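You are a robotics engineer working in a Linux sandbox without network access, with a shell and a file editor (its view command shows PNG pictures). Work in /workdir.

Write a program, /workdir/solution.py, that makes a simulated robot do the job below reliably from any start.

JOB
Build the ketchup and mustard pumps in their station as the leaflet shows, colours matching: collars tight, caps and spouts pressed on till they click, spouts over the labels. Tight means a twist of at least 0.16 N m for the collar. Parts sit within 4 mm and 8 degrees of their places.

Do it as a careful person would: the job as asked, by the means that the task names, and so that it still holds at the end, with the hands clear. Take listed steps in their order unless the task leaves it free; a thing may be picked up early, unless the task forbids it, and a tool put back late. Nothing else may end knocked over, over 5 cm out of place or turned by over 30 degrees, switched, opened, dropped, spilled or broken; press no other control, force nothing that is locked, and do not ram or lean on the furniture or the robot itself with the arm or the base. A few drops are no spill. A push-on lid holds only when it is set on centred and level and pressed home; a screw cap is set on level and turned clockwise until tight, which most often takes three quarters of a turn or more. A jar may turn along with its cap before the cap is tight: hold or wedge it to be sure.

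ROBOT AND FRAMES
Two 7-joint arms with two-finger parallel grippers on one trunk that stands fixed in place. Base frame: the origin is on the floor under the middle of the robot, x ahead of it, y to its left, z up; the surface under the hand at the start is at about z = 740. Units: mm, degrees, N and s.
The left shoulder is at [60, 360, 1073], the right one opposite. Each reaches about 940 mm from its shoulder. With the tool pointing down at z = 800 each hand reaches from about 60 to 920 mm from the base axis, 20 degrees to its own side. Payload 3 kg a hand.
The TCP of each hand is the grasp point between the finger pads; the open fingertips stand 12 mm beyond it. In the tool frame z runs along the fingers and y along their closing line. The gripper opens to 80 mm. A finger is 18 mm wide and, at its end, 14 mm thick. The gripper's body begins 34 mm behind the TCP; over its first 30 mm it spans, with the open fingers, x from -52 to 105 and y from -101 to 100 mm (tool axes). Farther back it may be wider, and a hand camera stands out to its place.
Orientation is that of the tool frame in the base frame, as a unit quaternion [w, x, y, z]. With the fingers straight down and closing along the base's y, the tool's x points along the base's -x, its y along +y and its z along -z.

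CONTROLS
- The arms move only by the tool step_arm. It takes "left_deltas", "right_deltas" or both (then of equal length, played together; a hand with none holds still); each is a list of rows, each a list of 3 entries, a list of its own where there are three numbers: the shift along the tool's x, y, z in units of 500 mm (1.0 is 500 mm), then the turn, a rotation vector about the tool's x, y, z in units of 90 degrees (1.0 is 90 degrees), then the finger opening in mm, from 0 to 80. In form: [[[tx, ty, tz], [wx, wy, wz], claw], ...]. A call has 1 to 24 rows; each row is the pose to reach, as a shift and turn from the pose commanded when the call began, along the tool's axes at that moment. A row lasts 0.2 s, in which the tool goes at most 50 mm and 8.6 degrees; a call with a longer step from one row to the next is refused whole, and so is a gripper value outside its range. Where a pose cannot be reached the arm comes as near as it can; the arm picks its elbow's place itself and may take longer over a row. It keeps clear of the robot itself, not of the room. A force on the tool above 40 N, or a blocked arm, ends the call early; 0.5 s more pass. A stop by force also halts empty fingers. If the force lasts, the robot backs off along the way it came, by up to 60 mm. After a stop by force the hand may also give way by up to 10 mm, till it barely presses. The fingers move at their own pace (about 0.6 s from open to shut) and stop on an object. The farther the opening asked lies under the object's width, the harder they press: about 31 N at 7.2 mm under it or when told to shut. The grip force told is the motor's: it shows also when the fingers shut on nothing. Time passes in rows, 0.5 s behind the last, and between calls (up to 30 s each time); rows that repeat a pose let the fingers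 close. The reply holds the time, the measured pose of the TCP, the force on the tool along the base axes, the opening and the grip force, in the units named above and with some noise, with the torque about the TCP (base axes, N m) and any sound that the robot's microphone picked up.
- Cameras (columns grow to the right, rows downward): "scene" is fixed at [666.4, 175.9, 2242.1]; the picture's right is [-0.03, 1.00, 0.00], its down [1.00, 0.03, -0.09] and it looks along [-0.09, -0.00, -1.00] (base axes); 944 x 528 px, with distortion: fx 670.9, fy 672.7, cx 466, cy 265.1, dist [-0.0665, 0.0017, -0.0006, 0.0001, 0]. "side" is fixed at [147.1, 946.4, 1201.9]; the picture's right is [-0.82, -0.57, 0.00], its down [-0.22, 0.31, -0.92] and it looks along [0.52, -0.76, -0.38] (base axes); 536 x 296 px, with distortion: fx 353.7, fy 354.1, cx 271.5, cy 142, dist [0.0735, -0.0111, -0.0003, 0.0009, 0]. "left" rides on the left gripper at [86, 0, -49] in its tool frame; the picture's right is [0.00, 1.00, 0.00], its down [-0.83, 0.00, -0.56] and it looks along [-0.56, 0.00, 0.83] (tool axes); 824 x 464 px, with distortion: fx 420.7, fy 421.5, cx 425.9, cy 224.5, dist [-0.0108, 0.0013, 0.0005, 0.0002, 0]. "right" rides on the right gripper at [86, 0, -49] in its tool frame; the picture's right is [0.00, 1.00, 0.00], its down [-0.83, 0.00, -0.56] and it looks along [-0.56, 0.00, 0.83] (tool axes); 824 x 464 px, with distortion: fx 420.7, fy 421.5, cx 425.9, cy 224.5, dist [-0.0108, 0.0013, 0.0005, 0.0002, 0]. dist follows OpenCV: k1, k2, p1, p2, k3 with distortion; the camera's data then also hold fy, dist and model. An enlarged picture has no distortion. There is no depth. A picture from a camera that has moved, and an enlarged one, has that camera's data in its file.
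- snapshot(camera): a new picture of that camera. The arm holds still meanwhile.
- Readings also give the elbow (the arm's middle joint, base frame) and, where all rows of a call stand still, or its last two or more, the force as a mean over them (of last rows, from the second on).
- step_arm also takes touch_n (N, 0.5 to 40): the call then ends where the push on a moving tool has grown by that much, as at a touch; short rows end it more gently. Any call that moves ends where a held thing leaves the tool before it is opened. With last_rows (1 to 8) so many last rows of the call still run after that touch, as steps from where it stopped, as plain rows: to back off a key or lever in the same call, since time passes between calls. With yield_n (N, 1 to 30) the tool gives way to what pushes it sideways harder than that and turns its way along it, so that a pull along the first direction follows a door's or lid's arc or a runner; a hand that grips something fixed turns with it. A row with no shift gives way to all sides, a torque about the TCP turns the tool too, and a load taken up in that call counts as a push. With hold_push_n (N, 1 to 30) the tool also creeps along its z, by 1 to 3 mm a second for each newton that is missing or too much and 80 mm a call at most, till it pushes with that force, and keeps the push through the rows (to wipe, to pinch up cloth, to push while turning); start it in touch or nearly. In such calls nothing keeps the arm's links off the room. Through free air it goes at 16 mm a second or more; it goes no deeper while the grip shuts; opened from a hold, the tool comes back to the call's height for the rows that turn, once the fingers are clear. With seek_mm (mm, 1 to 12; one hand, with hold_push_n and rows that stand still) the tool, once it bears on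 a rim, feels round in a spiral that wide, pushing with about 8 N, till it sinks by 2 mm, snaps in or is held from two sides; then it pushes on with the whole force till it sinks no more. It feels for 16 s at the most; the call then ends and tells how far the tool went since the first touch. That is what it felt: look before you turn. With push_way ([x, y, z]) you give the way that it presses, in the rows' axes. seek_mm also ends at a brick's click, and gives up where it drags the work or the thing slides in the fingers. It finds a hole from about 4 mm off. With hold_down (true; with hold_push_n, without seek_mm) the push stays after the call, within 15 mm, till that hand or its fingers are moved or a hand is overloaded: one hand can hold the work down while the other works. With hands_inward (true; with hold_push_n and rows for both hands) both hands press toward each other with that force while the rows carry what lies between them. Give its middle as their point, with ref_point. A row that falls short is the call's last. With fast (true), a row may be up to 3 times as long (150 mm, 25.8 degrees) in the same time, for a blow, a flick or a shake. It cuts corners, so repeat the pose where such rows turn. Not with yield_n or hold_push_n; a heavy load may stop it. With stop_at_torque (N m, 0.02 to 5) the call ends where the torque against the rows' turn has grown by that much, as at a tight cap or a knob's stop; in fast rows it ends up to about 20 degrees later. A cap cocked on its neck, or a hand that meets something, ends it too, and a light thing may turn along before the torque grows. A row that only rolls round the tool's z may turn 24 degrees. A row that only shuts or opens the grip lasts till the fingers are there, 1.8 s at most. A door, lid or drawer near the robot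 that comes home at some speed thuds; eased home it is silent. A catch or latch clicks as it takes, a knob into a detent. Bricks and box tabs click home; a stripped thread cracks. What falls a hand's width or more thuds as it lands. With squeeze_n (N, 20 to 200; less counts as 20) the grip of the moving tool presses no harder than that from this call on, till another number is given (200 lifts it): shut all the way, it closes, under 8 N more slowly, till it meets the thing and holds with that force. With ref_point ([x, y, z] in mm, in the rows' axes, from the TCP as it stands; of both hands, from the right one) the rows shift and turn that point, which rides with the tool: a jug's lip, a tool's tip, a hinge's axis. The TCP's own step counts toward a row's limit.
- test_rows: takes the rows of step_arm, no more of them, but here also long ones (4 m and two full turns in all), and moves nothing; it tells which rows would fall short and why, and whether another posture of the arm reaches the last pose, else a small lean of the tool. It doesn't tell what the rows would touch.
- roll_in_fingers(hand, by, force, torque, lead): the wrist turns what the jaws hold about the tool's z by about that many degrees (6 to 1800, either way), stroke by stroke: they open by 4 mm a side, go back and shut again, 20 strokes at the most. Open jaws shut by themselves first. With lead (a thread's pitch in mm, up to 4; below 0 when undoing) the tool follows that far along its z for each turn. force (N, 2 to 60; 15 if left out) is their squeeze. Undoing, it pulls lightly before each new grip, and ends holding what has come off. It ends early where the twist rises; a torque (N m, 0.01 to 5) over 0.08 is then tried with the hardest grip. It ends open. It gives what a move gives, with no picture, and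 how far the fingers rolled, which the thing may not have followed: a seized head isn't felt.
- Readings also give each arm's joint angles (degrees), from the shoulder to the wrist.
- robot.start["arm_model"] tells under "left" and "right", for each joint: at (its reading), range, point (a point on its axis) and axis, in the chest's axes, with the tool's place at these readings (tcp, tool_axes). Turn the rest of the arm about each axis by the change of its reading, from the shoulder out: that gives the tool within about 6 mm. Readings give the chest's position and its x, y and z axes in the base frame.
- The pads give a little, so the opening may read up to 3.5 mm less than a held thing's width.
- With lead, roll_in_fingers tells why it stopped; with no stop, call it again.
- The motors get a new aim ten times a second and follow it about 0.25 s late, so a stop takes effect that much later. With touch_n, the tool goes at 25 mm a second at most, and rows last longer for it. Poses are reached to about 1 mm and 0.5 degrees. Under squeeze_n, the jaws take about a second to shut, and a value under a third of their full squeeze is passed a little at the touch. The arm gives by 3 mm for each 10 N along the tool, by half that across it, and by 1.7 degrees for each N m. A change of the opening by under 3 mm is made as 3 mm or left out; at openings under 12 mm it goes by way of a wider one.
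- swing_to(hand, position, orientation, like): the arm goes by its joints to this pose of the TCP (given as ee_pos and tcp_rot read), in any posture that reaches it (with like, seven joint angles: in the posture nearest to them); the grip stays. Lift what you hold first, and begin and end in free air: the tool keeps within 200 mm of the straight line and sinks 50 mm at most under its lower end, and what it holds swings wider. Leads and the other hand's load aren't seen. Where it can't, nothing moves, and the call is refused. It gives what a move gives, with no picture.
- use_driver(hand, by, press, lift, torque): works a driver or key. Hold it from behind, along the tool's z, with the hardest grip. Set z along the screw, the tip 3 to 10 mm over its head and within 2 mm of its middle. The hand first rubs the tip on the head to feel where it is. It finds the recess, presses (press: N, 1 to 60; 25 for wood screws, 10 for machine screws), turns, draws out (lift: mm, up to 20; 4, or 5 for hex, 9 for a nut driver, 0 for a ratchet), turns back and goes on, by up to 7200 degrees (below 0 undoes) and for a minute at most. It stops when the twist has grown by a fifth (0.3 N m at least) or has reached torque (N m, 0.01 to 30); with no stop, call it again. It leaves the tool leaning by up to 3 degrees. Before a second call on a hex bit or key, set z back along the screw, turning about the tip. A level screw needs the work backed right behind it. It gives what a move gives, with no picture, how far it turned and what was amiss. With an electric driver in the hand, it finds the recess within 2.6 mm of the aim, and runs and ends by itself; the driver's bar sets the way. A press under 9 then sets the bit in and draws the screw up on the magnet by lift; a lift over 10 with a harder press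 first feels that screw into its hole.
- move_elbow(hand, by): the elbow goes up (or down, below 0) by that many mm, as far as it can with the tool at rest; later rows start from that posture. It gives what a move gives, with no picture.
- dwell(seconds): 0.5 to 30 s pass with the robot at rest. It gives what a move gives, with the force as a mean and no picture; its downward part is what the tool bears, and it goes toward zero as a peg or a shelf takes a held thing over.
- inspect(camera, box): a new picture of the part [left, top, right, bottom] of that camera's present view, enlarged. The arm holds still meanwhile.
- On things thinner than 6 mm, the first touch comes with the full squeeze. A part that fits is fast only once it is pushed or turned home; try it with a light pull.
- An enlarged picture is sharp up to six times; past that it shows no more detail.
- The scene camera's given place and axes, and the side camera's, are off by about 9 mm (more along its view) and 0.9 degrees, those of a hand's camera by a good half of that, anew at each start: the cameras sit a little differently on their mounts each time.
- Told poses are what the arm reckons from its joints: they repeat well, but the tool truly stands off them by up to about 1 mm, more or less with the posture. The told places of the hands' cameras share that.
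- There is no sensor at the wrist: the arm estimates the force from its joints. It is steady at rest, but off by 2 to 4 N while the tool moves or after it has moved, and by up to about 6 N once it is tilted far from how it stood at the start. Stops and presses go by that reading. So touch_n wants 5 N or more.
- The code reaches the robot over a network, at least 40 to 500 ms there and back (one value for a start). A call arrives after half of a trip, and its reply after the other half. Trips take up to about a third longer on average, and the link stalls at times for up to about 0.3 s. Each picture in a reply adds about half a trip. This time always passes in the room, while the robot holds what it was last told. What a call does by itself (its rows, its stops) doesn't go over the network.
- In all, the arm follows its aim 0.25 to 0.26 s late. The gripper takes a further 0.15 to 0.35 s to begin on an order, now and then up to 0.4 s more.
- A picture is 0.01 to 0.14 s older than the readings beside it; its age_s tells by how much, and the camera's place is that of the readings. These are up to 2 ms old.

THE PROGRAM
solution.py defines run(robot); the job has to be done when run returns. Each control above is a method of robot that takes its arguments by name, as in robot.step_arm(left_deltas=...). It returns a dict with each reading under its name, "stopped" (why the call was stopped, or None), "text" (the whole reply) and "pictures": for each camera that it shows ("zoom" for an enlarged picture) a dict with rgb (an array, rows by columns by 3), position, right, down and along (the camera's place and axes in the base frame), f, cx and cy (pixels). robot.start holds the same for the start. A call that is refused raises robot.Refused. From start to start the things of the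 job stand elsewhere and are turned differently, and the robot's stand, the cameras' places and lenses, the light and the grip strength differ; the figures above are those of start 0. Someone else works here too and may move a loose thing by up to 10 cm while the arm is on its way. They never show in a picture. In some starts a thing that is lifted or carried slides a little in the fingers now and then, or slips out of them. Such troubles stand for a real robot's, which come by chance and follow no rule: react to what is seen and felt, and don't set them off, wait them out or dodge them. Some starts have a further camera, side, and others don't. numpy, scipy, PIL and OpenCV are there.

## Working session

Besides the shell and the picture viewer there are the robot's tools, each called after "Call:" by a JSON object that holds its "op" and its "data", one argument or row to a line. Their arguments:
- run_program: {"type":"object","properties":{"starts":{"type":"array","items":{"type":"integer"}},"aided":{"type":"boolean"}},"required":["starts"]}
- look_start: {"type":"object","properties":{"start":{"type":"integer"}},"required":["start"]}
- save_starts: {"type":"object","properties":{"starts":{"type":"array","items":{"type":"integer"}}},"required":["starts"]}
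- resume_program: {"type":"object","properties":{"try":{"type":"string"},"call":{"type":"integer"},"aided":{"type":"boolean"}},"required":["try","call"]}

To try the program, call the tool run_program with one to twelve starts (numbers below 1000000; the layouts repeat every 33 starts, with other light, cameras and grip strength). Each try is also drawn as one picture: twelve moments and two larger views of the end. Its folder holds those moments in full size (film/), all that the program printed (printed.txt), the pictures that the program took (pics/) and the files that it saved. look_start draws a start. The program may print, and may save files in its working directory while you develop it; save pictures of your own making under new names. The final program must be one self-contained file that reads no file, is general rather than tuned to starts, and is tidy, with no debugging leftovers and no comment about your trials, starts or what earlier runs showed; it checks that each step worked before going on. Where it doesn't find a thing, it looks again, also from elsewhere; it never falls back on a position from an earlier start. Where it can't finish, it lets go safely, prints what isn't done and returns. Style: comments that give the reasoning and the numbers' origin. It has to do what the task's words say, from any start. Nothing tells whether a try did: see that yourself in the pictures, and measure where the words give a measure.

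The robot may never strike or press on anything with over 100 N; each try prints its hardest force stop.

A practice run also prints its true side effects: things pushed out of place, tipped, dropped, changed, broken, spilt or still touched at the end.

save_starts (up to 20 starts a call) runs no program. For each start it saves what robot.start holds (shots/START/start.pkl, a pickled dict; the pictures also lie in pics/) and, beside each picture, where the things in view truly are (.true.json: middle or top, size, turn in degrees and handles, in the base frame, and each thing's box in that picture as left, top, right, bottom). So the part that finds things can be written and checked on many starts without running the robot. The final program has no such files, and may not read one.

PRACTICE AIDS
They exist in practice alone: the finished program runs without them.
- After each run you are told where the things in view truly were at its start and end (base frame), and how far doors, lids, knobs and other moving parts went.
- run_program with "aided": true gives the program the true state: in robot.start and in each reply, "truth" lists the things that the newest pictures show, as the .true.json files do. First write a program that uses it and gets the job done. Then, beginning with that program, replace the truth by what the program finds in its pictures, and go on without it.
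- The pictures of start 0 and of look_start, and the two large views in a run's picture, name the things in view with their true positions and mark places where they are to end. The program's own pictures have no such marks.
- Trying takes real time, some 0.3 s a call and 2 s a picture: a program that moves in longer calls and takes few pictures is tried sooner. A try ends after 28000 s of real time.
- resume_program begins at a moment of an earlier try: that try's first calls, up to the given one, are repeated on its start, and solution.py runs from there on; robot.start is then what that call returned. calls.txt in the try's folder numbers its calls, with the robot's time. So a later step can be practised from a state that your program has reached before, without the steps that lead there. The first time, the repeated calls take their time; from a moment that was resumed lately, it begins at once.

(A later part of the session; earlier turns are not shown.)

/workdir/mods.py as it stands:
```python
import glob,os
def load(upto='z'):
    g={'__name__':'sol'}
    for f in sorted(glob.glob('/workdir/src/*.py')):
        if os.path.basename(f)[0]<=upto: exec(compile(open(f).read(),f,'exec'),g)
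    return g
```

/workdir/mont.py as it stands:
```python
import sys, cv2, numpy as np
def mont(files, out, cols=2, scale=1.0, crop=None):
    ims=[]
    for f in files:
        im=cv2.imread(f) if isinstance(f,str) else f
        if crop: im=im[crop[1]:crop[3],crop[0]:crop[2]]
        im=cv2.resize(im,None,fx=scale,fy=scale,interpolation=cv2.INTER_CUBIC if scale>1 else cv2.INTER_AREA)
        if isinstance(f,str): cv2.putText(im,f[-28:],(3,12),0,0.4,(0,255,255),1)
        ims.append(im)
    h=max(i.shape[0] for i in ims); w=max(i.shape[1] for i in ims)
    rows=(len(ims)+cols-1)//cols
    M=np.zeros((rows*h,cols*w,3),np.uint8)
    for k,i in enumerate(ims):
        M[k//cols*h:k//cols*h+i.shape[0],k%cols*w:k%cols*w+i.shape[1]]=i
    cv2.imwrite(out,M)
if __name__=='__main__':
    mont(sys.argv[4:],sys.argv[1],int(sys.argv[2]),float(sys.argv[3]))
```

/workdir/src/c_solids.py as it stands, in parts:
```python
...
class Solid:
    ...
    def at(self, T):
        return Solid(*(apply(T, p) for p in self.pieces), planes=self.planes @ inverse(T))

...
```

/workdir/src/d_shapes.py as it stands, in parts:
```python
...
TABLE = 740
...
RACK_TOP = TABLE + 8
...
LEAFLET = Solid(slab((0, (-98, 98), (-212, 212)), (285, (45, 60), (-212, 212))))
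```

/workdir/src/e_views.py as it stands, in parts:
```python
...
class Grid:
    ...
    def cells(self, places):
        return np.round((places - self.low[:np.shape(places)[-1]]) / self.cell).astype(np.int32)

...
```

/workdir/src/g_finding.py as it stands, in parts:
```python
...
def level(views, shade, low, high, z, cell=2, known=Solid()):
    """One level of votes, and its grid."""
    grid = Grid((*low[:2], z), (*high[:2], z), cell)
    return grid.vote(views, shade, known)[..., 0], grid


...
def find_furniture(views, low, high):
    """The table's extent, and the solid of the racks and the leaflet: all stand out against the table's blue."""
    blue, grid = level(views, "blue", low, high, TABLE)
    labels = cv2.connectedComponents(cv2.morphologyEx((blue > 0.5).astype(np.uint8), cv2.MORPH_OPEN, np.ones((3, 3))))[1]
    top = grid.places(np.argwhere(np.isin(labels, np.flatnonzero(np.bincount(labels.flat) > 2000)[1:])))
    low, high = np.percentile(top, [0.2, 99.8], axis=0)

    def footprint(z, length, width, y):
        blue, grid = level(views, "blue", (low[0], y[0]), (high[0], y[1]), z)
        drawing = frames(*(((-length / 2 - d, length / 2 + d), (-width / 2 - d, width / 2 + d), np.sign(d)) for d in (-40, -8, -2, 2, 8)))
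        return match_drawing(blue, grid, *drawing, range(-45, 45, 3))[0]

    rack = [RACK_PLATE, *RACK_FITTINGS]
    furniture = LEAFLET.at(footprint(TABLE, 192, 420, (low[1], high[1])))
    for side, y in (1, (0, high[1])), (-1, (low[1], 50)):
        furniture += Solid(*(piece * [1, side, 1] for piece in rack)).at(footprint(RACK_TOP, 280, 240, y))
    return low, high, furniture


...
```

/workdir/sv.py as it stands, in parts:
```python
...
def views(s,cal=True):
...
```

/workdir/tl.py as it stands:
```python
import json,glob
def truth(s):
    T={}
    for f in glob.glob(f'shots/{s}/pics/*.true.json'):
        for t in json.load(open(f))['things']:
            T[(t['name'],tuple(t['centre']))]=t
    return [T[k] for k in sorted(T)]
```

View /workdir/tmp/a.png

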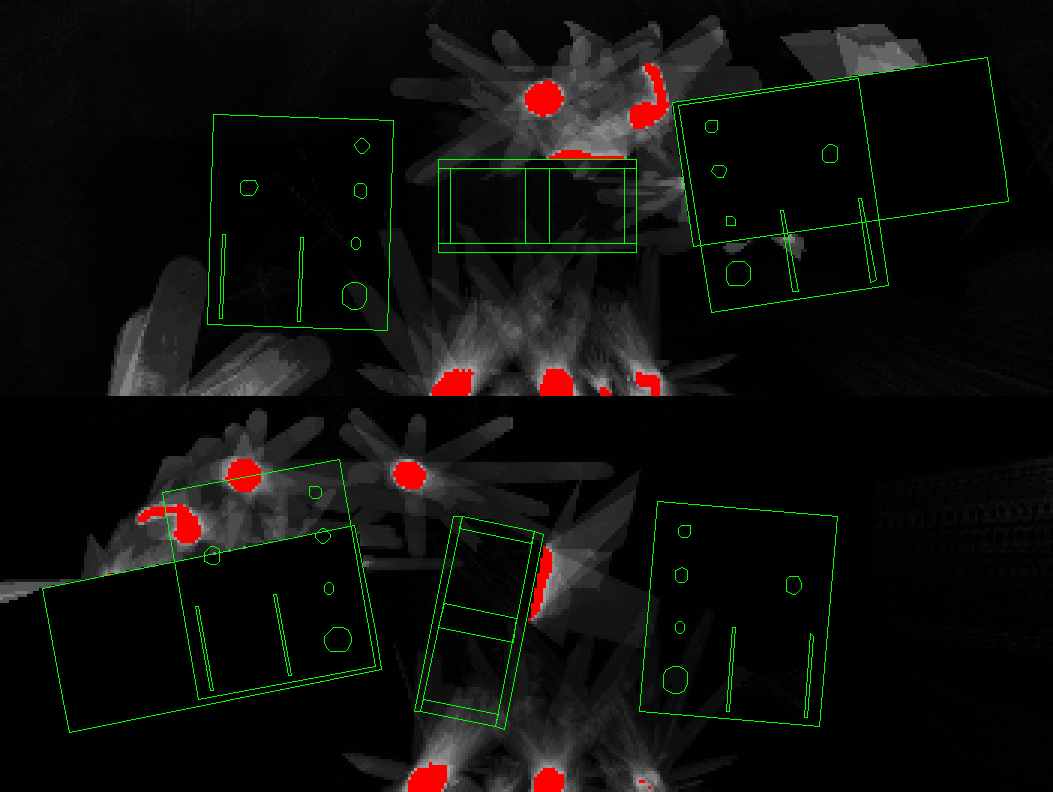

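```bash
cd /workdir && python - <<'EOF'
import tl,numpy as np,collections
D=collections.defaultdict(list)
for s in range(33):
    for t in tl.truth(s): D[t['name']].append((s,t))
for n,L in D.items():
    c=np.array([t.get('centre',t.get('top')) for s,t in L]); print(n,len(L),c.min(0),c.max(0),L[0][1].get('size'),'yaw',min(t.get('yaw',0) for s,t in L),max(t.get('yaw',0) for s,t in L))
for n in D:
    if n not in('pump body','valve ball','plunger cap','spring','plunger','collar','spout','sauce station') : print(n,[(s,*map(int,t.get('centre',t.get('top'))[:2]),int(t.get('yaw',0))) for s,t in D[n]][:40])
EOF
```

```text
collar 66 [ 458. -428.  749.] [890. 614. 757.] [42.0, 42.0, 18.0] yaw -177.0 169.0
plunger 66 [ 443. -441.  746.] [876. 586. 785.] [24.0, 24.0, 75.0] yaw -174.0 172.0
plunger cap 66 [ 471. -514.  751.] [935. 558. 759.] [36.0, 36.0, 22.0] yaw -179.0 179.0
pump body 66 [ 550. -524.  777.] [901. 663. 807.] [112.0, 112.0, 103.0] yaw -143.0 141.0
sauce station 33 [ 626. -100.  787.] [742. 178. 787.] [264.0, 124.0, 95.0] yaw -179.0 176.0
spout 35 [ 470. -355.  751.] [837. 652. 760.] [30.0, 81.0, 51.0] yaw -172.0 166.0
spring 66 [ 453. -454.  751.] [887. 568. 783.] [22.0, 21.0, 70.0] yaw -175.0 178.0
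valve ball 130 [ 448. -508.  747.] [885. 641. 755.] [14.0, 14.0, 14.0] yaw -179.0 177.0
```

```bash
cd /workdir && python - <<'EOF'
import cv2,numpy as np
ims=[]
for s in (0,5,11,12,17,22,23,27,30):
    import glob
    f=glob.glob(f'shots/{s}/pics/*scene.png')[0]; im=cv2.imread(f)[60:480,150:800]; cv2.putText(im,str(s),(5,30),0,1,(0,0,255),2); ims.append(cv2.resize(im,None,fx=.8,fy=.8))
cv2.imwrite('tmp/a.png',np.vstack([np.hstack(ims[k:k+3]) for k in(0,3,6)]))
EOF
```

```text
(no output)
```

View /workdir/tmp/a.png

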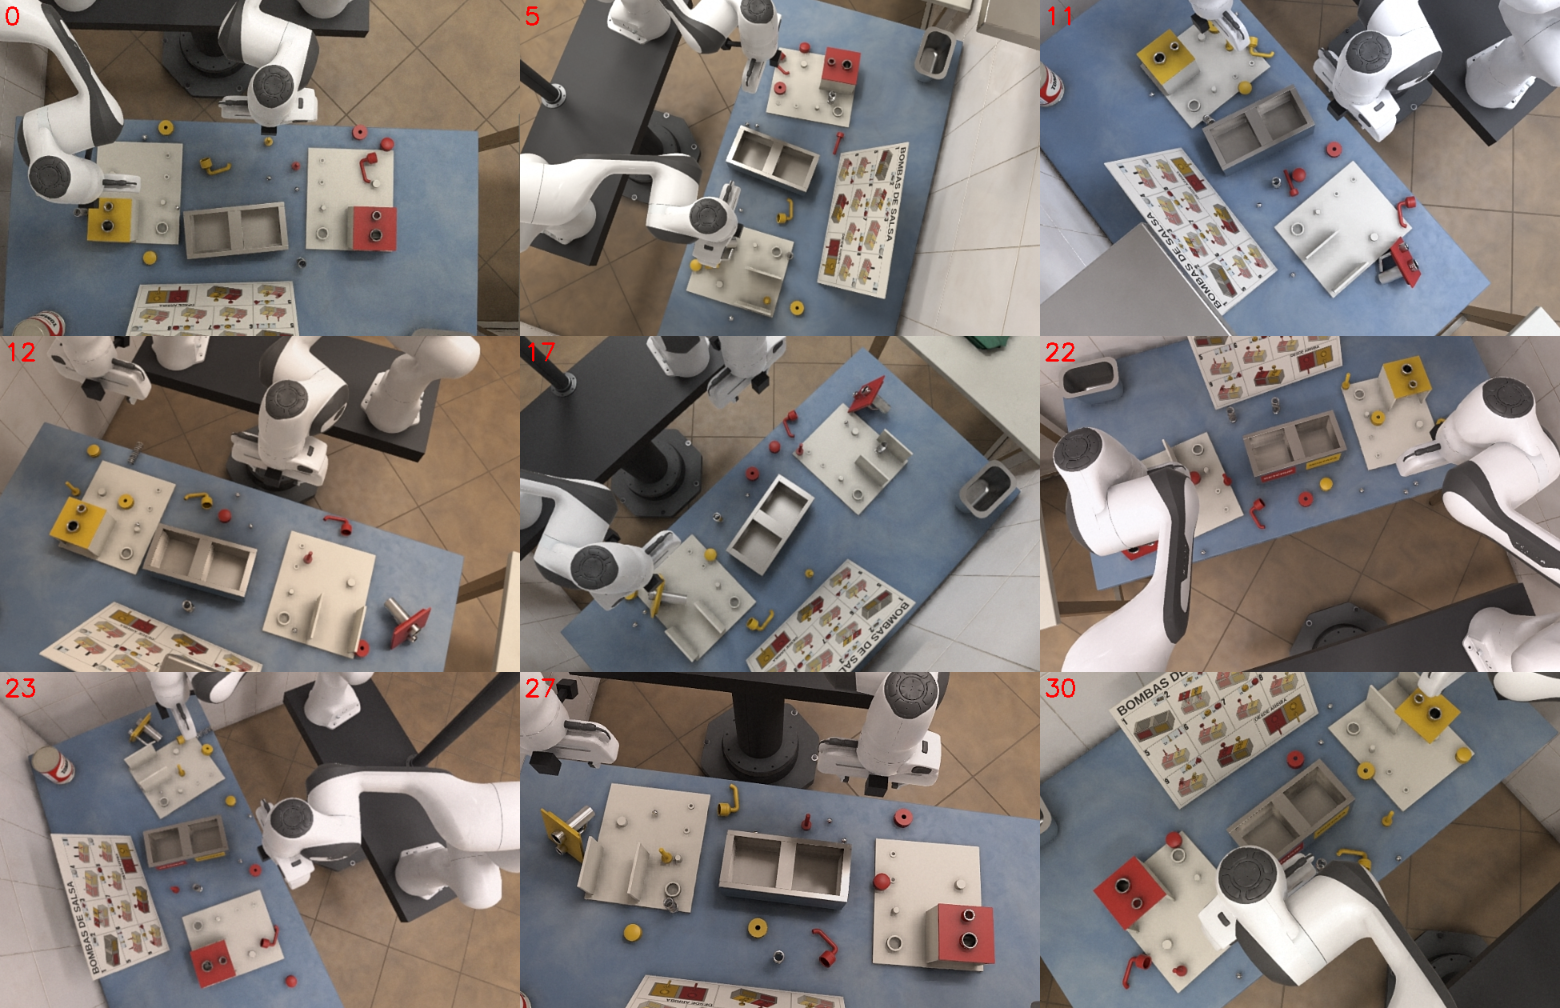

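```bash
cd /workdir && python - <<'EOF'
p='src/g_finding.py'; t=open(p).read()
t=t.replace('''    def footprint(z, length, width, y):
        blue, grid = level(views, "blue", (low[0], y[0]), (high[0], y[1]), z)''','''    def footprint(z, length, width, x, y):
        blue, grid = level(views, "blue", (x[0], y[0]), (x[1], y[1]), z)''')
t=t.replace("furniture = LEAFLET.at(footprint(TABLE, 192, 420, (low[1], high[1])))","furniture = LEAFLET.at(footprint(TABLE, 192, 420, (high[0] - 300, high[0]), (low[1], high[1])))")
t=t.replace("footprint(RACK_TOP, 280, 240, y))","footprint(RACK_TOP, 280, 240, (low[0], high[0] - 150), y))")
open(p,'w').write(t)
EOF
cat > tmp/v4.py <<'EOF'
import sys; sys.path.insert(0,'/workdir')
from sv import *
rows=[]
for s in (5,11,12,17,22,23):
    V=views(s); lo,hi,F=find_furniture(V,(350,-850),(1250,900))
    b,g=level(V,'blue',(700,-750),(1250,900),TABLE,3); e,_=level(V,'edge',(700,-750),(1250,900),TABLE+100,3)
    im=(np.dstack([b,b*.5+e*.5,e])*255).astype(np.uint8).copy()
    for p in F.pieces:
        cv2.polylines(im,[cv2.convexHull((g.cells(p.reshape(-1,3))[:,1::-1]).astype(np.int32))],True,(0,255,0))
    rows.append(cv2.resize(im,None,fx=1.35,fy=1.35)); print(s,lo,hi,F.pieces[0][0].mean(0))
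cv2.imwrite('tmp/a.png',np.vstack([np.hstack(rows[k:k+2]) for k in (0,2,4)]))
EOF
python tmp/v4.py
```

```text
5 [ 444. -694.] [1126.  604.] [ 941.8 -108.9  740. ]
11 [ 444. -556.] [1146.  756.] [950. 154. 740.]
12 [ 446. -650.] [1132.  654.] [975.3   5.6 740. ]
17 [ 444. -504.] [1138.  814.] [981.7  45.  740. ]
22 [ 496. -648.] [1174.   649.9] [1029.     2.4  740. ]
23 [ 492. -652.] [1186.  654.] [1024.7   20.4  740. ]
```

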